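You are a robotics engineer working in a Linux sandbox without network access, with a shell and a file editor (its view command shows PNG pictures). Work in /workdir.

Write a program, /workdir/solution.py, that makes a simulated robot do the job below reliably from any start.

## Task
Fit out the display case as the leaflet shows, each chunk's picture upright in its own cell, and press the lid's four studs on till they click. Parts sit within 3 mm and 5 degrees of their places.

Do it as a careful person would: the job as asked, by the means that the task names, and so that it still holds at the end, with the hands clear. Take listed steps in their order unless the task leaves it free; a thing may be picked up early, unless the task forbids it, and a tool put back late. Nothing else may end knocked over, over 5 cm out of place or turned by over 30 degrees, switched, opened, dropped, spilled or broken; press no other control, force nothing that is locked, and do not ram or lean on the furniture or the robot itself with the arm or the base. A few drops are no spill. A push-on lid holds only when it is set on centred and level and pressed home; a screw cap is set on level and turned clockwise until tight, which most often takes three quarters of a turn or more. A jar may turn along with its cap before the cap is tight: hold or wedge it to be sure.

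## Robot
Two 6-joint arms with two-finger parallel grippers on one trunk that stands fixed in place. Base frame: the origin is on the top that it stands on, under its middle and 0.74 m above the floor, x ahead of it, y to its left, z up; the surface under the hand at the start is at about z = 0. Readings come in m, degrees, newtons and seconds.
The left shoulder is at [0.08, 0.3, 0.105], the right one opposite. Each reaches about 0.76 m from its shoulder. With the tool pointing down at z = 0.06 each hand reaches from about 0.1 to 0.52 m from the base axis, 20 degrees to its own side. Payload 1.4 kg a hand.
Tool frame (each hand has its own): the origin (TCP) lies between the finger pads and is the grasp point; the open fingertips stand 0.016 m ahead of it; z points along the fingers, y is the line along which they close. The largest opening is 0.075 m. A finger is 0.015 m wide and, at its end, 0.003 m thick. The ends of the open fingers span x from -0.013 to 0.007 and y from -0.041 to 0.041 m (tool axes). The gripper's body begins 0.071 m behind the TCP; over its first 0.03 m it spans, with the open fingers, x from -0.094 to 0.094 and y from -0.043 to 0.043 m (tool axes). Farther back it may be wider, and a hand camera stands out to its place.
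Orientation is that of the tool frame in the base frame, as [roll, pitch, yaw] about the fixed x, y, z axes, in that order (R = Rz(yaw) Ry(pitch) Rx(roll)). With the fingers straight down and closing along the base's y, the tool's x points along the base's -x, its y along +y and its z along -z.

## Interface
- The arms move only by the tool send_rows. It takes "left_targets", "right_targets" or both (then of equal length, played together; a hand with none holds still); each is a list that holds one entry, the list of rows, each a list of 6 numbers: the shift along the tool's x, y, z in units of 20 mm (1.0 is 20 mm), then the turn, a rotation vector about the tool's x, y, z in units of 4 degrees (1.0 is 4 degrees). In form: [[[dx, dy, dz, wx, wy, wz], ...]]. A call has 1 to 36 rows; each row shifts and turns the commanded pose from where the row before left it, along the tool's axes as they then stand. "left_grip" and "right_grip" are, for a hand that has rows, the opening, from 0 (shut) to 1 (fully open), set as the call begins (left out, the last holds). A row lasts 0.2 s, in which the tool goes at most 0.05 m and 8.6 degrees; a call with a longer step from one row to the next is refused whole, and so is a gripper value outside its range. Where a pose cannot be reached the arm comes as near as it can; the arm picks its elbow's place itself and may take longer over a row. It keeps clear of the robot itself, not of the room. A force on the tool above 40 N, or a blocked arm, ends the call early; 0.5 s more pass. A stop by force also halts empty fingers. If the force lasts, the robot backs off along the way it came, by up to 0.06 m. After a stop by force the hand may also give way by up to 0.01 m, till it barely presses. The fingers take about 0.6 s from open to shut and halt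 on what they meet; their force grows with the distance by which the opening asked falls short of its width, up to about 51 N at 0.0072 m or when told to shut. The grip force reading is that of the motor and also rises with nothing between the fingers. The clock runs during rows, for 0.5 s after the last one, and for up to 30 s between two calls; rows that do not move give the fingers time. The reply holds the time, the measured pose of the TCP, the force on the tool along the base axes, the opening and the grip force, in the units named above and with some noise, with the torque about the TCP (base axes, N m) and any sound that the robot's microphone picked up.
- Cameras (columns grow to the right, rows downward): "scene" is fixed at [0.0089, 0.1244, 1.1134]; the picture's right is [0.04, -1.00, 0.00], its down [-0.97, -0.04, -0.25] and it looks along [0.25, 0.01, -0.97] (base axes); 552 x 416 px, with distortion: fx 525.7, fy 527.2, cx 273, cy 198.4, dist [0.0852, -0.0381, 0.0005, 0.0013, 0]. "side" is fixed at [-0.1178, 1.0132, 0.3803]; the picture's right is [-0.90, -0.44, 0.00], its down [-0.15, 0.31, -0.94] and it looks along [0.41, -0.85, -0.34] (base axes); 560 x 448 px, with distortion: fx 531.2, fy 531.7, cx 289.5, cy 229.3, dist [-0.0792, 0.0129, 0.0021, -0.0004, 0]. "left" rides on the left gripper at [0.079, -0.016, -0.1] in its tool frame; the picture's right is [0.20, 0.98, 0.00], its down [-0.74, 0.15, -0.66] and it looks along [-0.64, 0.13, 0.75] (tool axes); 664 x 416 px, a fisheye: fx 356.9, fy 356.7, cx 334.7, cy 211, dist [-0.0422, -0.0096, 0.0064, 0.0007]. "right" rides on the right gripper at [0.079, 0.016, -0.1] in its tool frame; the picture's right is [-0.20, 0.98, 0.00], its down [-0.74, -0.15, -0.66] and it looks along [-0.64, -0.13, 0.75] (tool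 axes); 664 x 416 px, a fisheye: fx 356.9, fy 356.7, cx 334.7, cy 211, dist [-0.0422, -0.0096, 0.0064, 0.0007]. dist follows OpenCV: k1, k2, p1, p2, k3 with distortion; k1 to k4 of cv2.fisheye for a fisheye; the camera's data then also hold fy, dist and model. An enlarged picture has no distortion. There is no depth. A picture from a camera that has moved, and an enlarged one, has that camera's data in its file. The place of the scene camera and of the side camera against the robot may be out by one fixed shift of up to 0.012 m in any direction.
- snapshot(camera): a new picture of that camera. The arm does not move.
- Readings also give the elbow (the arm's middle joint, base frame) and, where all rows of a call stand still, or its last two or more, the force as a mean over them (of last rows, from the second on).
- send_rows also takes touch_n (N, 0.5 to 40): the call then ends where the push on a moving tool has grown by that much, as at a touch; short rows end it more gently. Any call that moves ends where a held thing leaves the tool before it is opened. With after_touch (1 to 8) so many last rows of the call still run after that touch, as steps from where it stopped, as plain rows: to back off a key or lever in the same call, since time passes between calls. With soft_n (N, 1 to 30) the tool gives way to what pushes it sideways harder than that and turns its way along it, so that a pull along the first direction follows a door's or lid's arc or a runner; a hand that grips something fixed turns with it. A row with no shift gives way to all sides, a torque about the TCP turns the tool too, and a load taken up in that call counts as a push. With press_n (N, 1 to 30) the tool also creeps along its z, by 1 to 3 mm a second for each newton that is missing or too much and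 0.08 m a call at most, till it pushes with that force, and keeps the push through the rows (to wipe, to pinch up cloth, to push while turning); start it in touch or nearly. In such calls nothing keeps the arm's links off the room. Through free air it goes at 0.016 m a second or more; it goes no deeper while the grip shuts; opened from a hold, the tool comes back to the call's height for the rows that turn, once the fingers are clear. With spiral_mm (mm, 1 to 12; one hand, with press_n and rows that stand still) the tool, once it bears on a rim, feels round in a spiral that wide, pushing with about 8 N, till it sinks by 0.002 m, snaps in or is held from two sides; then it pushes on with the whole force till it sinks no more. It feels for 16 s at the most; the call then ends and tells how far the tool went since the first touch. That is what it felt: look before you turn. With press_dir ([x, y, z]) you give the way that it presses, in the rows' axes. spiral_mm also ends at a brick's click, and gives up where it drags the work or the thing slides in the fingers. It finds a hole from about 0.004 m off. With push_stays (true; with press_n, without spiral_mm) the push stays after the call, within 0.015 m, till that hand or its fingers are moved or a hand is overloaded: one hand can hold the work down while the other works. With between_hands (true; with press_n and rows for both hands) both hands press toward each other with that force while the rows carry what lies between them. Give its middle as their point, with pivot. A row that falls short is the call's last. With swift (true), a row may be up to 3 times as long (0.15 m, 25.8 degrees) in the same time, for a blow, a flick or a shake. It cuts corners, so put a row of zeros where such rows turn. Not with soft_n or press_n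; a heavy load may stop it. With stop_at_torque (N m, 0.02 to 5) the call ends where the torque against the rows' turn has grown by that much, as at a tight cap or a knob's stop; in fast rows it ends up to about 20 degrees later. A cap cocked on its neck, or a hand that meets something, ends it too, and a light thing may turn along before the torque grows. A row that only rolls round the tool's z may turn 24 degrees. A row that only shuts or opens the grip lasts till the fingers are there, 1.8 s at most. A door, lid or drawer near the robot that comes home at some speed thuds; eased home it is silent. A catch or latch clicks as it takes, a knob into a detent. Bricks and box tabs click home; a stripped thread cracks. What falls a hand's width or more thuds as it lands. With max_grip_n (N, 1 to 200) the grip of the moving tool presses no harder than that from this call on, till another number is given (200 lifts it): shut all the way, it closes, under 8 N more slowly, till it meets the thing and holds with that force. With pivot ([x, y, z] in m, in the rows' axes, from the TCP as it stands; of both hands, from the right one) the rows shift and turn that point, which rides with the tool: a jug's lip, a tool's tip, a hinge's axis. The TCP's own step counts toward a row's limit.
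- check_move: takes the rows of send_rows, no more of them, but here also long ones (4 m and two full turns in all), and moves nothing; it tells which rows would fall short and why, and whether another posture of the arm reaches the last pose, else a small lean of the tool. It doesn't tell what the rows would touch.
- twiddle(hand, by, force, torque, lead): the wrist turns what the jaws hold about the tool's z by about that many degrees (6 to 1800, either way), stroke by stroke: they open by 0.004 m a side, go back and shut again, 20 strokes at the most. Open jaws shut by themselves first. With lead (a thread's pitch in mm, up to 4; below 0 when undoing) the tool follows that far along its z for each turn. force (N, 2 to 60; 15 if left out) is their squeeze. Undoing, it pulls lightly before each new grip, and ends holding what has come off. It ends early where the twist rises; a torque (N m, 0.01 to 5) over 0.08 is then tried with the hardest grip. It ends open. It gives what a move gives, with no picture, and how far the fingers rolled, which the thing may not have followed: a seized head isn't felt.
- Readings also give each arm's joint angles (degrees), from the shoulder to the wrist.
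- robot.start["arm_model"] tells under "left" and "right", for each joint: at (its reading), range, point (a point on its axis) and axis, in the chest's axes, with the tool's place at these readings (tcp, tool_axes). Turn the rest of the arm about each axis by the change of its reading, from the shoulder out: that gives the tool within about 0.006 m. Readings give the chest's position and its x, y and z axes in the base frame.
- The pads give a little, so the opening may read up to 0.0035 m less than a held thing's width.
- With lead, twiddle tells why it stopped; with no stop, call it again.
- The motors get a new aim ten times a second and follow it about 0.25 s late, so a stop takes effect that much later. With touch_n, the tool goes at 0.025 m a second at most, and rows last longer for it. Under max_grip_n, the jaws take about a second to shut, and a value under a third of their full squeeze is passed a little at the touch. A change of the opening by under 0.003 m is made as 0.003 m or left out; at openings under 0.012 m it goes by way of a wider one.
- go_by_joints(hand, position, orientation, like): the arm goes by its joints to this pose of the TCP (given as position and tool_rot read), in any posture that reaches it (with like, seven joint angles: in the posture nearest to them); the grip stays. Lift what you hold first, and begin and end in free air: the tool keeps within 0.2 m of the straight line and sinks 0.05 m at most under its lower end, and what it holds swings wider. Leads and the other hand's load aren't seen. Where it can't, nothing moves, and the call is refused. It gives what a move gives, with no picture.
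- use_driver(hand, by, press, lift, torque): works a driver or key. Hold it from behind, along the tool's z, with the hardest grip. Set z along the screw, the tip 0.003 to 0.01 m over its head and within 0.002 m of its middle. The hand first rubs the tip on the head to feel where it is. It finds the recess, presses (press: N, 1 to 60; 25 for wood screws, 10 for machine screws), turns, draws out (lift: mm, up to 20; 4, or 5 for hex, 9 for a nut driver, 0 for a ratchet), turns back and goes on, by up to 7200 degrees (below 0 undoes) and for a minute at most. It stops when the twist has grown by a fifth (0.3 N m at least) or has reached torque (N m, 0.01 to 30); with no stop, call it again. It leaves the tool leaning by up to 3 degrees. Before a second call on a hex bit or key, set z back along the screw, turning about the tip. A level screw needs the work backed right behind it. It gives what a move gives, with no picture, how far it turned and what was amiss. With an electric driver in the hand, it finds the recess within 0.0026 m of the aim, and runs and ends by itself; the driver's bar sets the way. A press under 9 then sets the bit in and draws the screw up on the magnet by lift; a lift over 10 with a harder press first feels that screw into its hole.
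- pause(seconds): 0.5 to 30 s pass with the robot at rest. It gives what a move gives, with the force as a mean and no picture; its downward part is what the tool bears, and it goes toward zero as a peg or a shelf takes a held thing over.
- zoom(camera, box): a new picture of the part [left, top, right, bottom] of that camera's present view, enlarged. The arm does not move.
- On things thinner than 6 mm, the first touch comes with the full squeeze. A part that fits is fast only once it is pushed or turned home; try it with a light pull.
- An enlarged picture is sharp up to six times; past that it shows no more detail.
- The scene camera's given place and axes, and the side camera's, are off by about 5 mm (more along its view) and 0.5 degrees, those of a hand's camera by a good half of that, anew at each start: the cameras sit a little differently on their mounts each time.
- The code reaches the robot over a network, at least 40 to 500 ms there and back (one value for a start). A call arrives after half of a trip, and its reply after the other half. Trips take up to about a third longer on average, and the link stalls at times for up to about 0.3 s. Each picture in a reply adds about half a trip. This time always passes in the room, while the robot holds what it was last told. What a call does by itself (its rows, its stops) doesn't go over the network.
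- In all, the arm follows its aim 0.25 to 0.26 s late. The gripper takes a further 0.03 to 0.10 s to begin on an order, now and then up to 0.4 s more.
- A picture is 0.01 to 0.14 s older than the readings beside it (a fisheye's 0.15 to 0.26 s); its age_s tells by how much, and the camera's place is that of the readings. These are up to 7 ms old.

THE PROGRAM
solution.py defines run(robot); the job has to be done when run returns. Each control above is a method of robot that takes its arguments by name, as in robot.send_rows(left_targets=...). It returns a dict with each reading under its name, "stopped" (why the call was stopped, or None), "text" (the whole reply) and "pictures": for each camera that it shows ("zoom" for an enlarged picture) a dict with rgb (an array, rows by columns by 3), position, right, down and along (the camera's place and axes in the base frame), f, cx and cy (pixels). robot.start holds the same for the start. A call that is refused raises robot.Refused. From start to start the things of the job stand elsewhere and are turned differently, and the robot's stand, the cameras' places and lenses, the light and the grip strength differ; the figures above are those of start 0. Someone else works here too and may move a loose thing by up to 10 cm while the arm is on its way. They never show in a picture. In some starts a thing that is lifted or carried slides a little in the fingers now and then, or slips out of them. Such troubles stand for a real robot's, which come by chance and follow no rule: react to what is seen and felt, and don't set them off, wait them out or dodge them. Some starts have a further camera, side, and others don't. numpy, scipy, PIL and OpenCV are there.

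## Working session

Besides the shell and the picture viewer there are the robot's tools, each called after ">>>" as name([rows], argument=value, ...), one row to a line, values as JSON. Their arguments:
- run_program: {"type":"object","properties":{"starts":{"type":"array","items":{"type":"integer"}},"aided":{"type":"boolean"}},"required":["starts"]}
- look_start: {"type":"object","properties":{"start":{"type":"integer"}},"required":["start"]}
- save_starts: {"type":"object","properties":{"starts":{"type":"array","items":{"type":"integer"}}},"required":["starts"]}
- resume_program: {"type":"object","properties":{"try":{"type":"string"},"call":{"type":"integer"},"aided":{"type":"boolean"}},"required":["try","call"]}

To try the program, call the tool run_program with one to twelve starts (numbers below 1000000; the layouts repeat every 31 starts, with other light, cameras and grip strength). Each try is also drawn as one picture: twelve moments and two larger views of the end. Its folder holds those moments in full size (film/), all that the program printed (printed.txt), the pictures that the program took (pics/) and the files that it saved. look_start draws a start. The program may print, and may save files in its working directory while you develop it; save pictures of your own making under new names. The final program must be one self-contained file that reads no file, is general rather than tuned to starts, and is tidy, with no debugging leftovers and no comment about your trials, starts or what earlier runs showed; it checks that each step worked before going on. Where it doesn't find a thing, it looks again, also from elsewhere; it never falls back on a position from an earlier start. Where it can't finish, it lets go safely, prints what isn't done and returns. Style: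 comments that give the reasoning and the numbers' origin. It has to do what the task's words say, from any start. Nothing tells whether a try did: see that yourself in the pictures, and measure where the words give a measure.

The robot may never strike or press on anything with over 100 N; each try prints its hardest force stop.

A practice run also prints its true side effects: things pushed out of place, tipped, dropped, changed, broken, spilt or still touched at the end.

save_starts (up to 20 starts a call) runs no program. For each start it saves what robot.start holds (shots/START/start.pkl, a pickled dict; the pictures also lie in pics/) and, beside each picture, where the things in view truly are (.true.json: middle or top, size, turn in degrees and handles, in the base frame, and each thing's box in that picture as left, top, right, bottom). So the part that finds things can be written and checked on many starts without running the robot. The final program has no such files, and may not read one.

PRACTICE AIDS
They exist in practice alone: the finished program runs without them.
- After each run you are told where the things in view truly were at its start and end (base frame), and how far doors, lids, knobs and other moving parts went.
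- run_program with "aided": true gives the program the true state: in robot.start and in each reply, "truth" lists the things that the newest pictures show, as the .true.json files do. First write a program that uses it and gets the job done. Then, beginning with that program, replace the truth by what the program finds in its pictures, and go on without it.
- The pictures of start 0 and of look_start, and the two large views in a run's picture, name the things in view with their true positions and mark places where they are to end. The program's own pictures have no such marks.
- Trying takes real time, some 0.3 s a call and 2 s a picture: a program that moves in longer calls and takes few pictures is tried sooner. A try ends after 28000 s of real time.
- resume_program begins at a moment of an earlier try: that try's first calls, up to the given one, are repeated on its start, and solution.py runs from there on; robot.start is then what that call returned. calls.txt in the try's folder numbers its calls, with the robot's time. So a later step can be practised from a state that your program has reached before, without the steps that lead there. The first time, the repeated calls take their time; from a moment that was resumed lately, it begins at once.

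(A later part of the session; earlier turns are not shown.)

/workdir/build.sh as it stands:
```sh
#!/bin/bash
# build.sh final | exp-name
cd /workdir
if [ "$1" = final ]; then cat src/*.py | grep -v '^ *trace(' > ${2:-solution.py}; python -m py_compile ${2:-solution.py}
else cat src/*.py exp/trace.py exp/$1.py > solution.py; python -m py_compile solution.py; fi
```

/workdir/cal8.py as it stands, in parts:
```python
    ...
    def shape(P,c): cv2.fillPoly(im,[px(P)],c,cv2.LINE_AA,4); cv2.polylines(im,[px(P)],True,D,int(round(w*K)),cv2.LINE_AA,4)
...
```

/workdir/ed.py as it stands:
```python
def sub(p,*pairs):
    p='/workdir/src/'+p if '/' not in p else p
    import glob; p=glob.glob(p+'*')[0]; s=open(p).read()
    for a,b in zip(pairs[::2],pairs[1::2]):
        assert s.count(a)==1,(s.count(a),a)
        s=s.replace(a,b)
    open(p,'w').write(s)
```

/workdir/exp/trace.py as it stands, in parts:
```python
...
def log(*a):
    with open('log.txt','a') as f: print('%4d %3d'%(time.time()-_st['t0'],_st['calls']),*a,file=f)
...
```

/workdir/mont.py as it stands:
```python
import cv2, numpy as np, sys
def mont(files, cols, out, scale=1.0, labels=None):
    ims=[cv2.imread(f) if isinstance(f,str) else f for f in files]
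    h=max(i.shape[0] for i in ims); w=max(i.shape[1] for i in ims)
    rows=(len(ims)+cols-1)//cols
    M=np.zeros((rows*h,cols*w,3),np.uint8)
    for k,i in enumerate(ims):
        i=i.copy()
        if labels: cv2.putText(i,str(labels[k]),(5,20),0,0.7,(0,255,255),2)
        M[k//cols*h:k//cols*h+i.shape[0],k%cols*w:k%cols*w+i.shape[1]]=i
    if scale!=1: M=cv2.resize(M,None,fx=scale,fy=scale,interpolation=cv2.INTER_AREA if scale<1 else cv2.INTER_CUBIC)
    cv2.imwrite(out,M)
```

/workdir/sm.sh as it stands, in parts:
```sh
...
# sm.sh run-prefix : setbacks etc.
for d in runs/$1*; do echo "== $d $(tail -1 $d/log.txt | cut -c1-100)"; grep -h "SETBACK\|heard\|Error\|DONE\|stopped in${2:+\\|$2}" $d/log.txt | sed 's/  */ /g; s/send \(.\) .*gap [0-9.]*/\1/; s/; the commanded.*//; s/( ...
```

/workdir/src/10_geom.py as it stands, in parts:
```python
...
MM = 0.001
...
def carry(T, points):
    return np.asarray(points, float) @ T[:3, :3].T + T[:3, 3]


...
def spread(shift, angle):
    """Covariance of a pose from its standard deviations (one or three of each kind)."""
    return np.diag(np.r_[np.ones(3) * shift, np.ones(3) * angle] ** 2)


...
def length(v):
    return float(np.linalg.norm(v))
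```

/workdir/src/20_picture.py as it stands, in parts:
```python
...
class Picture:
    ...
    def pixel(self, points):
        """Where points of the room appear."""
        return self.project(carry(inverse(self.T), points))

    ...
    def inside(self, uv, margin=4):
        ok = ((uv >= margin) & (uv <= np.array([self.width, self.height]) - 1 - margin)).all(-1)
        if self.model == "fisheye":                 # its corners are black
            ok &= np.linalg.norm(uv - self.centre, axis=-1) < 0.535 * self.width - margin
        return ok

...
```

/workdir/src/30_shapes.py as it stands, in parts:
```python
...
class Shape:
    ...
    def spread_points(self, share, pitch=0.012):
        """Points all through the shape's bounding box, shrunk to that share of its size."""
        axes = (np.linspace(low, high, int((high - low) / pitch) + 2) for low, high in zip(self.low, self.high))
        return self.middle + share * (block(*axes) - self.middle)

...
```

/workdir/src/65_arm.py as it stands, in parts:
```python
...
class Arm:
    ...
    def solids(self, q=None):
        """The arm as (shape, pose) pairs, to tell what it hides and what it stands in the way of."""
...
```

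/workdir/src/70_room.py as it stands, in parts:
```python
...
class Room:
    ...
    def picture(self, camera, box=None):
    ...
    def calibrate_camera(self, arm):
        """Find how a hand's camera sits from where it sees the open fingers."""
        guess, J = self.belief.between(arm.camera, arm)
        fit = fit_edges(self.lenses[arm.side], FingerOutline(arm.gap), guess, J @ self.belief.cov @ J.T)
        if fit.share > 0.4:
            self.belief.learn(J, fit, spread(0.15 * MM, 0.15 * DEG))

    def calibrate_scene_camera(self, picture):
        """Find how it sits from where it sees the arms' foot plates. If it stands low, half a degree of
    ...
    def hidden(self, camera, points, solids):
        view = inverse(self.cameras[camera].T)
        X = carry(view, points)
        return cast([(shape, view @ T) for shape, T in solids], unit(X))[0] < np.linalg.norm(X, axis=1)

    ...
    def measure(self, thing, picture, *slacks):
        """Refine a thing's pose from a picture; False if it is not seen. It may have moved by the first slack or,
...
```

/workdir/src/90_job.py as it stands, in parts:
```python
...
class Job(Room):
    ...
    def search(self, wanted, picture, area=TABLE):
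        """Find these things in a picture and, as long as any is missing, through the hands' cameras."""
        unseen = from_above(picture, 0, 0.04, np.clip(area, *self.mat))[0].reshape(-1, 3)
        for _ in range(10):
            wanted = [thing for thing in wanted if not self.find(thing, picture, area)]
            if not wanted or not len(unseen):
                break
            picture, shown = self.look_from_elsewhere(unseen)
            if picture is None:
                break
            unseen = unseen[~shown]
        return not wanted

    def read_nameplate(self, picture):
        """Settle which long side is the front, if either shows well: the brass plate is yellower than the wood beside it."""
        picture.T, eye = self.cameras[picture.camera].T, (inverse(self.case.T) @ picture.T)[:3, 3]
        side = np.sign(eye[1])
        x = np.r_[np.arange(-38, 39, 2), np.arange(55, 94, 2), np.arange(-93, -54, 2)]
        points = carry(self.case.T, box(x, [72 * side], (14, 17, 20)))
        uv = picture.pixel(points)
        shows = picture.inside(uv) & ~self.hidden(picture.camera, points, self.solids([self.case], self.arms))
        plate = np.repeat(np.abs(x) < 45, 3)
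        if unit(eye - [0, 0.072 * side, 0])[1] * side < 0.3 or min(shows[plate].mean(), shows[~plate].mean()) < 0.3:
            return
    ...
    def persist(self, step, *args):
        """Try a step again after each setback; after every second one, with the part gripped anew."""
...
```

View /workdir/v/a.png

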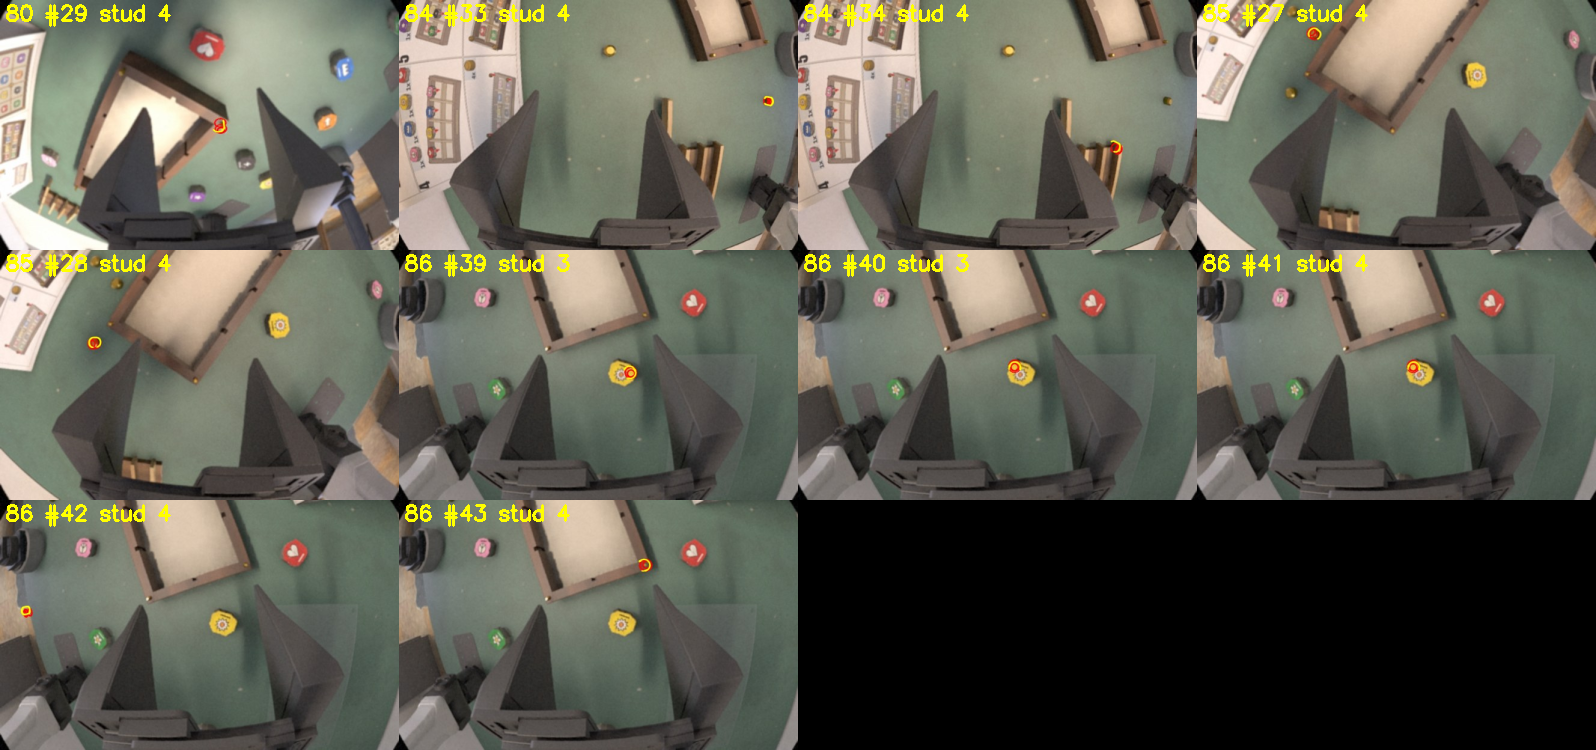

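```bash
cd /workdir && python - <<'E'
from ed import sub
sub('90','''            if picture is None:
                break
            unseen = unseen[~shown]
        return not wanted
''','''            if picture is None:
                break
            self.take_bearings(picture, wanted)
            unseen = unseen[~shown]
        return not wanted

    def take_bearings(self, picture, missing):
        """A hand's camera may be degrees off. The known things in its view set it right, lest they be taken for missing ones."""
        for thing in [self.case, self.rack] + self.chunks + self.studs:
            if thing.known and thing.parent is self.belief and thing not in missing:
                picture.T, points = self.cameras[picture.camera].T, carry(thing.T, thing.shape.spread_points(1, 0.03))
                covered = self.hidden(picture.camera, points, self.solids([thing], self.arms))
                if (picture.inside(picture.pixel(points), 20) & ~covered).mean() > (0.3 if thing is self.case else 0.7):
                    self.measure(thing, picture, spread(0.2 * MM, 0))
''')
E
cat > exp/e13.py <<'E'
import traceback
def run(robot):
    try:
        job=Job(robot); job.calibrate_scene_camera(job.lenses["scene"])
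        for arm in job.arms: job.calibrate_camera(arm)
        job.persist(job.survey); job.persist(job.find_front)
        T=robot.start['truth']; out=[]
        for t in job.chunks+[job.case,job.lid]:
            for x in T:
                if x['name'].split()[0 if 'chunk' in t.name else -1]==t.name.split()[0]: out.append('%s %.0f'%(t.name[:3],length(t.T[:2,3]-x['centre'][:2])/MM))
        log('RESULT',*out,'missing',[t.name for t in job.things if not t.known and t not in job.dividers])
        log('RESULT studs',*[(t.T[:2,3]/MM).round() for t in job.studs],'true',*[x['centre'][:2] for x in T if 'stud' in x['name']],'leaflet',job.leaflet.T[:2,3])
        log('DONE')
    except Exception: log(traceback.format_exc())
E
./build.sh e13; sed -n '/^class Chunk(Shape)/,/^def case_shape/p' src/40_models.py
```

```text
class Chunk(Shape):
    """A lump of stone. Its outline is irregular, so it is known by the picture on its flat top."""

    HALF, FINE = 15, 10         # the drawing reaches 15 mm each way, with 10 pixels to the millimetre
    smear = 0.5

    def __init__(self, colour):
        super().__init__([(np.vstack([circle(MM, z, 12) * [18, 16, 1] for z in (0, CHUNK_HEIGHT)]), HIDING)],
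                         berth=3 * MM)
        self.colour, (paint, symbol) = colour, CHUNKS[colour]
        white, dark, n = (210, 185, 165), (42, 34, 30), 2 * self.HALF * self.FINE
        image = np.full((n, n, 3), paint, np.uint8)

        def draw(points, fill, pen):
            corners = [np.int32((np.array(points) * self.FINE + n / 2 - 0.5) * 16)]
            cv2.fillPoly(image, corners, fill, cv2.LINE_AA, 4)
            if pen:
                cv2.polylines(image, corners, True, dark, pen, cv2.LINE_AA, 4)

        draw(symbol, white, 8)
        if colour in ("yellow", "green"):
            draw(ring(24, 3.2), CHUNKS["orange" if colour == "yellow" else "yellow"][0], 8)
        if colour == "pink":
            for end in ring(8, 8.6)[[0, 3, 4, 5]]:
                draw([end, (0, SYMBOL_Y)], dark, 11)
        self.dark_bar = colour in ("yellow", "pink", "orange")
        draw(rectangle(7, 0.7, 0)[:, :2] + [0, BAR_Y], dark if self.dark_bar else white, 0)
        self.image = image.astype(np.float32)

    def drawing(self, xy, blur):
        """The picture's log colours at points of the top, as a camera sees them that blurs by so much."""
        image = np.log(cv2.GaussianBlur(self.image, (0, 0), blur / MM * self.FINE) + 10)
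        at = ((xy[..., :2] / MM + self.HALF) * self.FINE - 0.5).astype(np.float32)
        return cv2.remap(image, at.reshape(len(at), -1, 2), None, cv2.INTER_LINEAR,
                         borderMode=cv2.BORDER_REPLICATE).reshape(xy.shape[:-1] + (3,))

    def blur_in(self, picture, T):
        return 0.35 * MM + 0.9 * length(T[:3, 3]) / picture.focal[0]

    def search(self, picture, T, reach, turns):
        """The pose in the plane of T, within reach of it and at one of these turns, that matches best."""
        pitch, half = 0.7 * MM, 17
        view = level_grid(half + int(reach / pitch) + 1, pitch, CHUNK_HEIGHT)
        seen = unshaded(np.log(picture.sample(picture.project(carry(T, view))) + 10))
        drawn = self.drawing(level_grid(half, pitch, 0) @ about(2, turns)[:, None], self.blur_in(picture, T))
        scores = np.array([cv2.matchTemplate(seen, unshaded(one), cv2.TM_CCOEFF_NORMED) for one in drawn])
        k, row, column = np.unravel_index(scores.argmax(), scores.shape)
        return self.turned_to_bar(picture, T @ standing(*view[row + half, column + half, :2], turns[k])), scores.max()

    def turned_to_bar(self, picture, T):
        """Most symbols look alike at several turns, so the bar has the last word: a line that stands out to both sides."""
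        turns, middle = np.arange(-180, 180, 3) * DEG, np.array([0, SYMBOL_Y * MM, CHUNK_HEIGHT])
        across = np.array([[(x, y, 0) for x in np.arange(-5.5, 6)] for y in BAR_Y - SYMBOL_Y + np.arange(-4, 5) * 0.7]) * MM
        light = np.log(picture.sample(picture.project(carry(T, across @ about(2, -turns)[:, None] + middle))) + 10).mean(3)
        light *= 1 if self.dark_bar else -1
        contrast = np.median(np.minimum(light[:, :3], light[:, 6:]) - light[:, 3:6], 2).max(1)
        best = turns[contrast.argmax()]
        if abs(best) < 12 * DEG or contrast.max() < 0.2:        # chips and shadows give up to 0.16
            return T
        return T @ pose(middle, about(2, best)) @ pose(-middle)

    def fit(self, picture, guess, cov, others):
        """Gauss-Newton on the colours of the top, allowing for the light's colour and for soft shadows."""
        prior = np.linalg.inv(cov)
        X = level_grid(26, 0.5 * MM, CHUNK_HEIGHT).reshape(-1, 3)
        X = X[np.hypot(X[:, 0], X[:, 1]) < 13.5 * MM]
        sd = np.sqrt(np.diag(cov))
        steps = min(int(3 * sd[5] / (6 * DEG)) + 1, 30)
        T, _ = self.search(picture, guess, min(3 * length(sd[:3]), 0.05), np.arange(-steps, steps + 1) * 6 * DEG)
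        if abs(yaw_of(inverse(guess) @ T)) > (steps + 1) * 6 * DEG:
            return Fit(guess, cov)
        there = carry(T, X)
        shows = picture.inside(picture.project(there))
        shows &= cast(others(T), unit(there))[0] > np.linalg.norm(there, axis=1)
        pixels = len(np.unique(picture.project(there[shows]).round(), axis=0))
        if shows.mean() < 0.45 or pixels < 150:     # with less, too many things look alike
            return Fit(guess, cov)
        X = X[shows]
        drawn = self.drawing(X, self.blur_in(picture, T))
        shade = np.linalg.qr(np.array([X[:, 0] ** i * X[:, 1] ** j for i in range(4) for j in range(4 - i)]).T)[0]
        colours, image = np.linalg.qr(np.c_[shade, drawn])[0], np.log(picture.rgb + 10)
        for _ in range(10):
            seen = picture.sample(picture.project(carry(T, X)), image)
            slope = np.stack([picture.sample(picture.project(carry(T, X + e)), image) -
                              picture.sample(picture.project(carry(T, X - e)), image) for e in 0.2 * MM * np.eye(3)], 2)
            J = np.concatenate([slope, np.cross(X[:, None], slope)], 2).reshape(len(X), 18) / (0.4 * MM)
            J = (J - colours @ (colours.T @ J)).reshape(-1, 6)
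            miss = (seen - colours @ (colours.T @ seen)).ravel()
            # Chips in the paint count little; about 60 neighbouring values share one error.
            Jw = J / (60 * (miss.var() + 0.3 * miss ** 2) + 1e-6)[:, None]
            information = Jw.T @ J
            T = T @ nudge(-np.linalg.solve(information + prior, Jw.T @ miss + prior @ as_six(inverse(guess) @ T)))
        alike = np.dot(*(unit((v - shade @ (shade.T @ v)).ravel()) for v in (seen, drawn)))
        return Fit(T, np.linalg.inv(information + prior), information,
                   (information + prior) @ as_six(inverse(guess) @ T), max(alike, 0) ** 2, len(X))


def unshaded(image):
    return image - cv2.GaussianBlur(image.mean(2), (0, 0), 4, borderType=cv2.BORDER_REPLICATE)[..., None]


def level_grid(half, pitch, z):
    steps = np.arange(-half, half + 1) * pitch
    return np.stack(np.broadcast_arrays(steps[None], steps[:, None], z), -1)


LID = Lid()
LONG_DIVIDER, SHORT_DIVIDER = divider_shape(-137.5, *SLOT_SIDES, 137.5), divider_shape(-63.5, 63.5)
LONG_FLAT, SHORT_FLAT = flat_divider_shape(28, -137.5, *SLOT_SIDES, 137.5), flat_divider_shape(0, -63.5, -3.4, 3.4, 63.5)
STUD, PIN = Turned([(8, 0), (8, 13), (5, 16)]), Turned([(2.5, 0), (2.5, 10), (1.7, 11.5)])
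LUMP = Turned([(16.5, 0), (16.5, 19)], STONE, 1.3 * MM)        # a chunk whose picture does not show
# The leaflet is a tent 0.42 m wide whose 0.3 m face leans back at 59 degrees; origin mid-foot, facing -x.
LEAFLET = Shape([(np.array([[x, y, z] for y in (-0.21, 0.21) for x, z in ((0, 0), (0.155, 0.257), (0.2, 0))]), PAPER)],
                [line((0, -0.21, 0), (0, 0.21, 0))] + [line((0, y, 0), (0.062, y, 0.103)) for y in (-0.21, 0.21)],
                berth=6 * MM)
```

>>> run_program(starts=[80,84,85,86,76,73], aided=true)

```text
start 80: the program ran to its end; ended at 64 s after 31 calls; force stops 0; side effects: none; picture: runs/038_start80/film.png
truly, at the start (base frame, m): display case middle [0.336, 0.169, 0.024], turned 91.0 degrees; long divider middle [0.483, 0.53, 0.019], turned -98.0 degrees; short divider middle [0.388, 0.544, 0.019], turned -98.0 degrees; short divider middle [0.42, 0.539, 0.019], turned -98.0 degrees; short divider middle [0.451, 0.535, 0.019], turned -98.0 degrees; red painted chunk middle [0.341, -0.033, 0.01], turned 11.0 degrees; yellow painted chunk middle [0.091, 0.099, 0.01], turned -111.0 degrees; blue painted chunk middle [0.183, -0.132, 0.01], turned 156.0 degrees; pink painted chunk middle [0.472, 0.3, 0.01], turned -165.0 degrees; green painted chunk middle [0.158, -0.268, 0.01], turned 157.0 degrees; black painted chunk middle [0.173, 0.081, 0.01], turned 136.0 degrees; orange painted chunk middle [0.127, -0.06, 0.01], turned -119.0 degrees; purple painted chunk middle [0.18, 0.209, 0.01], turned 114.0 degrees; clear lid middle [0.565, -0.148, 0.012], turned -15.0 degrees; press stud middle [0.354, 0.442, 0.008], turned 70.0 degrees; press stud middle [0.32, 0.521, 0.008], turned 106.0 degrees
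truly, at the end (base frame, m): display case middle [0.336, 0.169, 0.024], turned 91.0 degrees; long divider middle [0.483, 0.53, 0.019], turned -98.0 degrees; short divider middle [0.388, 0.544, 0.019], turned -98.0 degrees; short divider middle [0.42, 0.539, 0.019], turned -98.0 degrees; short divider middle [0.451, 0.535, 0.019], turned -98.0 degrees; red painted chunk middle [0.341, -0.033, 0.01], turned 11.0 degrees; yellow painted chunk middle [0.091, 0.099, 0.01], turned -111.0 degrees; blue painted chunk middle [0.183, -0.132, 0.01], turned 156.0 degrees; pink painted chunk middle [0.472, 0.3, 0.01], turned -165.0 degrees; green painted chunk middle [0.158, -0.268, 0.01], turned 157.0 degrees; black painted chunk middle [0.173, 0.081, 0.01], turned 136.0 degrees; orange painted chunk middle [0.127, -0.06, 0.01], turned -119.0 degrees; purple painted chunk middle [0.18, 0.209, 0.01], turned 114.0 degrees; clear lid middle [0.565, -0.148, 0.012], turned -15.0 degrees; press stud middle [0.354, 0.442, 0.008], turned 70.0 degrees; press stud middle [0.32, 0.521, 0.008], turned 106.0 degrees

start 84: the program ran to its end; ended at 64 s after 27 calls; force stops 0; side effects: none; picture: runs/038_start84/film.png
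truly, at the start (base frame, m): display case middle [0.233, -0.118, 0.024], turned 107.0 degrees; long divider middle [0.32, 0.235, 0.019], turned -90.0 degrees; short divider middle [0.224, 0.235, 0.019], turned -90.0 degrees; short divider middle [0.256, 0.235, 0.019], turned -90.0 degrees; short divider middle [0.288, 0.235, 0.019], turned -90.0 degrees; red painted chunk middle [0.319, -0.649, 0.01], turned -67.0 degrees; yellow painted chunk middle [0.169, -0.488, 0.01], turned 144.0 degrees; blue painted chunk middle [0.187, -0.642, 0.01], turned -128.0 degrees; pink painted chunk middle [0.3, -0.463, 0.01], turned 2.0 degrees; green painted chunk middle [0.52, -0.304, 0.01], turned -99.0 degrees; black painted chunk middle [0.403, -0.263, 0.01], turned -121.0 degrees; orange painted chunk middle [0.323, -0.4, 0.01], turned 0.0 degrees; purple painted chunk middle [0.407, -0.1, 0.01], turned -45.0 degrees; clear lid middle [0.506, -0.544, 0.012], turned 122.0 degrees; press stud middle [0.087, 0.103, 0.008], turned 179.0 degrees; press stud middle [0.577, 0.275, 0.008], turned -14.0 degrees
truly, at the end (base frame, m): display case middle [0.233, -0.118, 0.024], turned 107.0 degrees; long divider middle [0.32, 0.235, 0.019], turned -90.0 degrees; short divider middle [0.224, 0.235, 0.019], turned -90.0 degrees; short divider middle [0.256, 0.235, 0.019], turned -90.0 degrees; short divider middle [0.288, 0.235, 0.019], turned -90.0 degrees; red painted chunk middle [0.319, -0.649, 0.01], turned -67.0 degrees; yellow painted chunk middle [0.169, -0.488, 0.01], turned 144.0 degrees; pink painted chunk middle [0.3, -0.463, 0.01], turned 2.0 degrees; green painted chunk middle [0.52, -0.304, 0.01], turned -99.0 degrees; black painted chunk middle [0.403, -0.263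, 0.01], turned -121.0 degrees; orange painted chunk middle [0.323, -0.4, 0.01], turned 0.0 degrees; purple painted chunk middle [0.407, -0.1, 0.01], turned -45.0 degrees; clear lid middle [0.506, -0.544, 0.012], turned 122.0 degrees; press stud middle [0.087, 0.103, 0.008], turned 179.0 degrees; press stud middle [0.577, 0.275, 0.008], turned -14.0 degrees; press stud middle [0.396, 0.029, 0.008], turned -49.0 degrees

start 85: the program ran to its end; ended at 90 s after 32 calls; force stops 0; side effects: none; picture: runs/038_start85/film.png
truly, at the start (base frame, m): display case middle [0.351, 0.188, 0.024], turned -90.0 degrees; long divider middle [0.312, 0.588, 0.019], turned -61.0 degrees; short divider middle [0.228, 0.541, 0.019], turned -61.0 degrees; short divider middle [0.256, 0.556, 0.019], turned -61.0 degrees; short divider middle [0.284, 0.572, 0.019], turned -61.0 degrees; red painted chunk middle [0.243, -0.008, 0.01], turned 18.0 degrees; yellow painted chunk middle [0.23, 0.2, 0.01], turned 135.0 degrees; blue painted chunk middle [0.241, -0.124, 0.01], turned 138.0 degrees; pink painted chunk middle [0.097, -0.01, 0.01], turned 104.0 degrees; green painted chunk middle [0.32, -0.322, 0.01], turned -32.0 degrees; black painted chunk middle [0.264, -0.289, 0.01], turned 91.0 degrees; orange painted chunk middle [0.305, -0.047, 0.01], turned -95.0 degrees; purple painted chunk middle [0.478, 0.165, 0.01], turned -127.0 degrees; clear lid middle [0.536, -0.155, 0.012], turned -68.0 degrees; press stud middle [0.158, 0.344, 0.008], turned -76.0 degrees; press stud middle [0.435, 0.372, 0.008], turned 71.0 degrees
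truly, at the end (base frame, m): display case middle [0.351, 0.188, 0.024], turned -90.0 degrees; long divider middle [0.312, 0.588, 0.019], turned -61.0 degrees; short divider middle [0.228, 0.541, 0.019], turned -61.0 degrees; short divider middle [0.256, 0.556, 0.019], turned -61.0 degrees; short divider middle [0.284, 0.572, 0.019], turned -61.0 degrees; red painted chunk middle [0.243, -0.008, 0.01], turned 18.0 degrees; yellow painted chunk middle [0.23, 0.2, 0.01], turned 135.0 degrees; blue painted chunk middle [0.241, -0.124, 0.01], turned 138.0 degrees; pink painted chunk middle [0.097, -0.01, 0.01], turned 104.0 degrees; green painted chunk middle [0.32, -0.322, 0.01], turned -32.0 degrees; black painted chunk middle [0.264, -0.289, 0.01], turned 91.0 degrees; orange painted chunk middle [0.305, -0.047, 0.01], turned -95.0 degrees; purple painted chunk middle [0.478, 0.165, 0.01], turned -127.0 degrees; clear lid middle [0.536, -0.155, 0.012], turned -68.0 degrees; press stud middle [0.158, 0.344, 0.008], turned -76.0 degrees; press stud middle [0.435, 0.372, 0.008], turned 71.0 degrees

start 86: the program ran to its end; ended at 85 s after 36 calls; force stops 0; side effects: none; picture: runs/038_start86/film.png
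truly, at the start (base frame, m): display case middle [0.333, -0.023, 0.024], turned 99.0 degrees; long divider middle [0.371, 0.352, 0.019], turned -88.0 degrees; short divider middle [0.275, 0.349, 0.019], turned -88.0 degrees; short divider middle [0.307, 0.35, 0.019], turned -88.0 degrees; short divider middle [0.339, 0.351, 0.019], turned -88.0 degrees; red painted chunk middle [0.49, -0.141, 0.01], turned 46.0 degrees; yellow painted chunk middle [0.376, -0.223, 0.01], turned 151.0 degrees; blue painted chunk middle [0.318, -0.421, 0.01], turned -19.0 degrees; pink painted chunk middle [0.176, -0.061, 0.01], turned 156.0 degrees; green painted chunk middle [0.17, -0.219, 0.01], turned 119.0 degrees; black painted chunk middle [0.261, -0.528, 0.01], turned 112.0 degrees; orange painted chunk middle [0.391, -0.565, 0.01], turned -131.0 degrees; purple painted chunk middle [0.211, -0.384, 0.01], turned -154.0 degrees; clear lid middle [0.509, -0.366, 0.012], turned 84.0 degrees; press stud middle [0.084, 0.091, 0.008], turned 161.0 degrees; press stud middle [0.255, 0.228, 0.008], turned -10.0 degrees
truly, at the end (base frame, m): display case middle [0.333, -0.023, 0.024], turned 99.0 degrees; long divider middle [0.371, 0.352, 0.019], turned -88.0 degrees; short divider middle [0.275, 0.349, 0.019], turned -88.0 degrees; short divider middle [0.307, 0.35, 0.019], turned -88.0 degrees; short divider middle [0.339, 0.351, 0.019], turned -88.0 degrees; red painted chunk middle [0.49, -0.141, 0.01], turned 46.0 degrees; yellow painted chunk middle [0.376, -0.223, 0.01], turned 151.0 degrees; blue painted chunk middle [0.318, -0.421, 0.01], turned -19.0 degrees; pink painted chunk middle [0.176, -0.061, 0.01], turned 156.0 degrees; green painted chunk middle [0.17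, -0.219, 0.01], turned 119.0 degrees; black painted chunk middle [0.261, -0.528, 0.01], turned 112.0 degrees; orange painted chunk middle [0.391, -0.565, 0.01], turned -131.0 degrees; purple painted chunk middle [0.211, -0.384, 0.01], turned -154.0 degrees; clear lid middle [0.509, -0.366, 0.012], turned 84.0 degrees; press stud middle [0.084, 0.091, 0.008], turned 161.0 degrees; press stud middle [0.255, 0.228, 0.008], turned -10.0 degrees

start 76: the program ran to its end; ended at 93 s after 35 calls; force stops 0; side effects: none; picture: runs/038_start76/film.png
truly, at the start (base frame, m): display case middle [0.272, 0.114, 0.024], turned -171.0 degrees; long divider middle [0.344, 0.558, 0.019], turned -100.0 degrees; short divider middle [0.249, 0.575, 0.019], turned -100.0 degrees; short divider middle [0.281, 0.569, 0.019], turned -100.0 degrees; short divider middle [0.312, 0.564, 0.019], turned -100.0 degrees; red painted chunk middle [0.116, -0.187, 0.01], turned 157.0 degrees; yellow painted chunk middle [0.325, -0.289, 0.01], turned -47.0 degrees; blue painted chunk middle [0.288, -0.071, 0.01], turned 102.0 degrees; pink painted chunk middle [0.182, -0.135, 0.01], turned 158.0 degrees; green painted chunk middle [0.153, -0.283, 0.01], turned -39.0 degrees; black painted chunk middle [0.277, -0.126, 0.01], turned -93.0 degrees; orange painted chunk middle [0.204, -0.044, 0.01], turned 148.0 degrees; purple painted chunk middle [0.259, 0.29, 0.01], turned -89.0 degrees; clear lid middle [0.546, -0.145, 0.012], turned 155.0 degrees; press stud middle [0.325, 0.315, 0.008], turned -9.0 degrees; press stud middle [0.425, 0.266, 0.008], turned -1.0 degrees
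truly, at the end (base frame, m): display case middle [0.272, 0.114, 0.024], turned -171.0 degrees; long divider middle [0.344, 0.558, 0.019], turned -100.0 degrees; short divider middle [0.249, 0.575, 0.019], turned -100.0 degrees; short divider middle [0.281, 0.569, 0.019], turned -100.0 degrees; short divider middle [0.312, 0.564, 0.019], turned -100.0 degrees; red painted chunk middle [0.116, -0.187, 0.01], turned 157.0 degrees; yellow painted chunk middle [0.325, -0.289, 0.01], turned -47.0 degrees; blue painted chunk middle [0.288, -0.071, 0.01], turned 102.0 degrees; pink painted chunk middle [0.182, -0.135, 0.01], turned 158.0 degrees; green painted chunk middle [0.153, -0.283, 0.01], turned -39.0 degrees; black painted chunk middle [0.277, -0.126, 0.01], turned -93.0 degrees; orange painted chunk middle [0.204, -0.044, 0.01], turned 148.0 degrees; purple painted chunk middle [0.259, 0.29, 0.01], turned -89.0 degrees; clear lid middle [0.546, -0.145, 0.012], turned 155.0 degrees; press stud middle [0.325, 0.315, 0.008], turned -9.0 degrees; press stud middle [0.425, 0.266, 0.008], turned -1.0 degrees

start 73: the program ran to its end; ended at 253 s after 51 calls; force stops 0; side effects: none; picture: runs/038_start73/film.png
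truly, at the start (base frame, m): display case middle [0.231, 0.161, 0.024], turned -94.0 degrees; long divider middle [0.328, 0.48, 0.019], turned -73.0 degrees; short divider middle [0.237, 0.451, 0.019], turned -73.0 degrees; short divider middle [0.267, 0.461, 0.019], turned -73.0 degrees; short divider middle [0.298, 0.47, 0.019], turned -73.0 degrees; red painted chunk middle [0.321, -0.113, 0.01], turned 106.0 degrees; yellow painted chunk middle [0.283, -0.21, 0.01], turned -178.0 degrees; blue painted chunk middle [0.418, -0.315, 0.01], turned 100.0 degrees; pink painted chunk middle [0.368, 0.205, 0.01], turned 147.0 degrees; green painted chunk middle [0.382, -0.025, 0.01], turned 170.0 degrees; black painted chunk middle [0.224, -0.25, 0.01], turned -29.0 degrees; orange painted chunk middle [0.218, -0.148, 0.01], turned -3.0 degrees; purple painted chunk middle [0.293, -0.42, 0.01], turned -152.0 degrees; clear lid middle [0.538, -0.172, 0.012], turned 168.0 degrees; press stud middle [0.404, 0.326, 0.008], turned 115.0 degrees; press stud middle [0.528, 0.539, 0.008], turned 84.0 degrees
truly, at the end (base frame, m): display case middle [0.231, 0.161, 0.024], turned -94.0 degrees; long divider middle [0.328, 0.48, 0.019], turned -73.0 degrees; short divider middle [0.237, 0.451, 0.019], turned -73.0 degrees; short divider middle [0.267, 0.461, 0.019], turned -73.0 degrees; short divider middle [0.298, 0.47, 0.019], turned -73.0 degrees; red painted chunk middle [0.321, -0.113, 0.01], turned 106.0 degrees; yellow painted chunk middle [0.283, -0.21, 0.01], turned -178.0 degrees; blue painted chunk middle [0.418, -0.315, 0.01], turned 100.0 degrees; pink painted chunk middle [0.368, 0.205, 0.01], turned 147.0 degrees; green painted chunk middle [0.382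, -0.025, 0.01], turned 170.0 degrees; black painted chunk middle [0.224, -0.25, 0.01], turned -29.0 degrees; orange painted chunk middle [0.218, -0.148, 0.01], turned -3.0 degrees; purple painted chunk middle [0.293, -0.42, 0.01], turned -152.0 degrees; clear lid middle [0.538, -0.172, 0.012], turned 168.0 degrees; press stud middle [0.404, 0.326, 0.008], turned 115.0 degrees; press stud middle [0.528, 0.539, 0.008], turned 84.0 degrees
```

```bash
cd /workdir && for s in 80 84 85 86 76 73; do echo == $s; grep -h "RESULT\|SETB\|Error\|surprise" runs/038_start$s/log.txt | sed 's/  */ /g'; grep "fit#.* \(left\|right\) " runs/038_start$s/log.txt | sed 's/ chunk//; s/stud /stud/' | awk '{printf "%s:%s:%s/%s ",$4,substr($5,1,1),$8,$10}'; echo; done
```

```text
== 80
 103 31 RESULT red 1 yel 2 blu 1 pin 2 gre 0 bla 0 ora 1 pur 1 cas 2 lid 2 missing []
 103 31 RESULT studs [353. 442.] [318. 522.] [336. 364.] [648. 511.] true [0.354, 0.442] [0.32, 0.521] leaflet [0.53 0.27]
case:r:0.96/510 rack:r:0.77/656 red:r:0.96/2285 blue:r:0.94/2285 pink:r:0.44/2285 black:r:0.90/2285 orange:r:0.88/2285 stud4:r:0.33/13 stud4:r:0.00/0 green:r:0.88/2285 stud4:r:0.00/0 stud4:r:0.11/5 stud4:r:0.37/26 rack:l:0.94/662 stud2:l:1.00/66 stud4:l:0.49/35 stud4:l:0.08/4 stud4:l:0.43/12 stud4:l:0.06/3 stud4:l:0.44/31 case:l:0.96/532 
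== 84
 96 27 RESULT red 2 yel 2 blu 3 pin 2 gre 1 bla 1 ora 3 pur 1 cas 2 lid 3 missing []
 96 27 RESULT studs [ 86. 103.] [577. 275.] [396. 28.] [397. 26.] true [0.087, 0.103] [0.577, 0.275] leaflet [ 0.52 -0.05]
stud1:l:1.00/72 stud3:l:0.34/22 stud4:l:0.85/40 stud4:l:0.78/38 case:l:0.98/154 
== 85
 138 32 RESULT red 2 yel 3 blu 2 pin 2 gre 3 bla 2 ora 2 pur 2 cas 3 lid 3 missing []
 138 32 RESULT studs [510. 268.] [456. 280.] [438. 371.] [161. 343.] true [0.158, 0.344] [0.435, 0.372] leaflet [0.54 0.28]
case:l:0.79/383 yellow:l:0.79/2285 pink:l:0.75/2285 stud2:l:0.94/62 stud3:l:0.65/44 stud4:l:0.57/17 stud4:l:0.57/16 stud4:l:0.71/30 black:r:0.88/2285 green:r:0.89/2285 stud4:r:0.00/0 stud4:r:0.16/8 stud4:r:0.28/20 rack:l:0.91/607 stud4:l:0.82/54 stud4:l:0.17/7 case:l:0.90/559 
== 86
 117 36 surprise 6.543871548436829
 117 36 surprise 6.128285762621233
 117 36 surprise 5.092136825493363
 117 36 surprise 3.9854831476274604
 117 36 RESULT red 2 yel 2 blu 2 pin 1 gre 1 bla 1 ora 2 pur 2 cas 3 lid 2 missing []
 117 36 RESULT studs [254. 229.] [83. 92.] [128. 233.] [195. 83.] true [0.084, 0.091] [0.255, 0.228] leaflet [0.48 0.14]
case:r:0.81/307 red:r:0.94/2285 yellow:r:0.72/2285 pink:r:0.91/2285 stud3:r:0.53/38 stud3:r:0.30/21 stud4:r:0.53/38 stud4:r:0.30/21 stud1:l:0.95/63 stud3:l:0.99/71 stud3:l:0.46/26 stud4:l:0.46/26 stud4:l:0.32/21 stud4:l:0.00/0 stud4:l:0.23/10 blue:r:0.93/2285 black:r:0.88/2285 orange:r:0.85/2285 stud4:r:0.42/30 stud4:r:0.30/15 case:l:0.94/422 stud2:l:1.00/72 stud3:l:0.99/69 stud4:l:0.92/61 case:r:0.92/532 
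== 76
 114 35 RESULT red 2 yel 2 blu 2 pin 2 gre 1 bla 3 ora 2 pur 3 cas 3 lid 4 missing []
 114 35 RESULT studs [450. 528.] [451. 438.] [322. 316.] [421. 261.] true [0.325, 0.315] [0.425, 0.266] leaflet [0.5 0.22]
case:r:0.84/435 blue:r:0.92/2285 black:r:0.84/2285 orange:r:0.65/2285 stud4:r:0.36/11 red:r:0.92/2285 yellow:r:0.68/2285 pink:r:0.20/2285 stud4:r:0.72/21 stud4:r:0.16/8 stud4:r:0.00/0 case:l:0.89/613 purple:l:0.93/2285 stud3:l:0.95/63 stud4:l:0.70/31 stud4:l:0.16/10 stud1:l:0.95/63 stud2:l:1.00/66 stud4:l:0.97/64 stud4:l:0.59/26 case:r:0.97/414 
== 73
 150 33 surprise 4.470164948319709
 150 33 surprise 4.369812709890778
 150 33 surprise 4.062771595265336
 150 33 surprise 3.6540865813936994
 261 44 surprise 4.069317020899658
 261 44 surprise 3.862610509634873
 322 51 RESULT red 1 yel 2 blu 3 pin 421 gre 2 bla 3 ora 2 pur 5 cas 2 lid 6 missing ['pink chunk']
 322 51 RESULT studs [534. 537.] [409. 324.] [389. 41.] [394. 150.] true [0.404, 0.326] [0.528, 0.539] leaflet [0.54 0.14]
blue:r:0.96/2285 purple:r:0.93/2227 stud1:l:1.00/66 stud2:l:0.62/41 red:r:0.94/2285 yellow:r:0.70/2285 green:r:0.90/2285 case:l:0.95/412 stud4:l:1.00/66 yellow:r:0.67/2285 blue:r:0.96/2285 orange:r:0.83/2285 black:r:0.93/2285 case:l:0.82/434 stud4:l:0.94/62 case:r:0.90/632 case:l:0.76/279 stud1:l:0.86/57 stud2:l:0.66/37 case:l:0.83/606 
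```

```bash
cd /workdir && ls runs/038_start73/pics | grep -v json | tail -14; python - <<'E'
import glob,cv2
from mont import mont
F=[f for f in sorted(glob.glob('runs/038_start73/pics/*.png')) if 'left' in f or 'right' in f][-12:]
mont([cv2.resize(cv2.imread(f),None,fx=.6,fy=.6,interpolation=cv2.INTER_AREA) for f in F],4,'v/a.png',1,[f.split('/')[-1] for f in F])
E
```

```text
021_zoom.png
022_zoom.png
023_zoom.png
026_right.png
030_left.png
034_right.png
038_left.png
042_right.png
046_left.png
049_left.png
053_right.png
057_left.png
060_left.png
062_left.png
```

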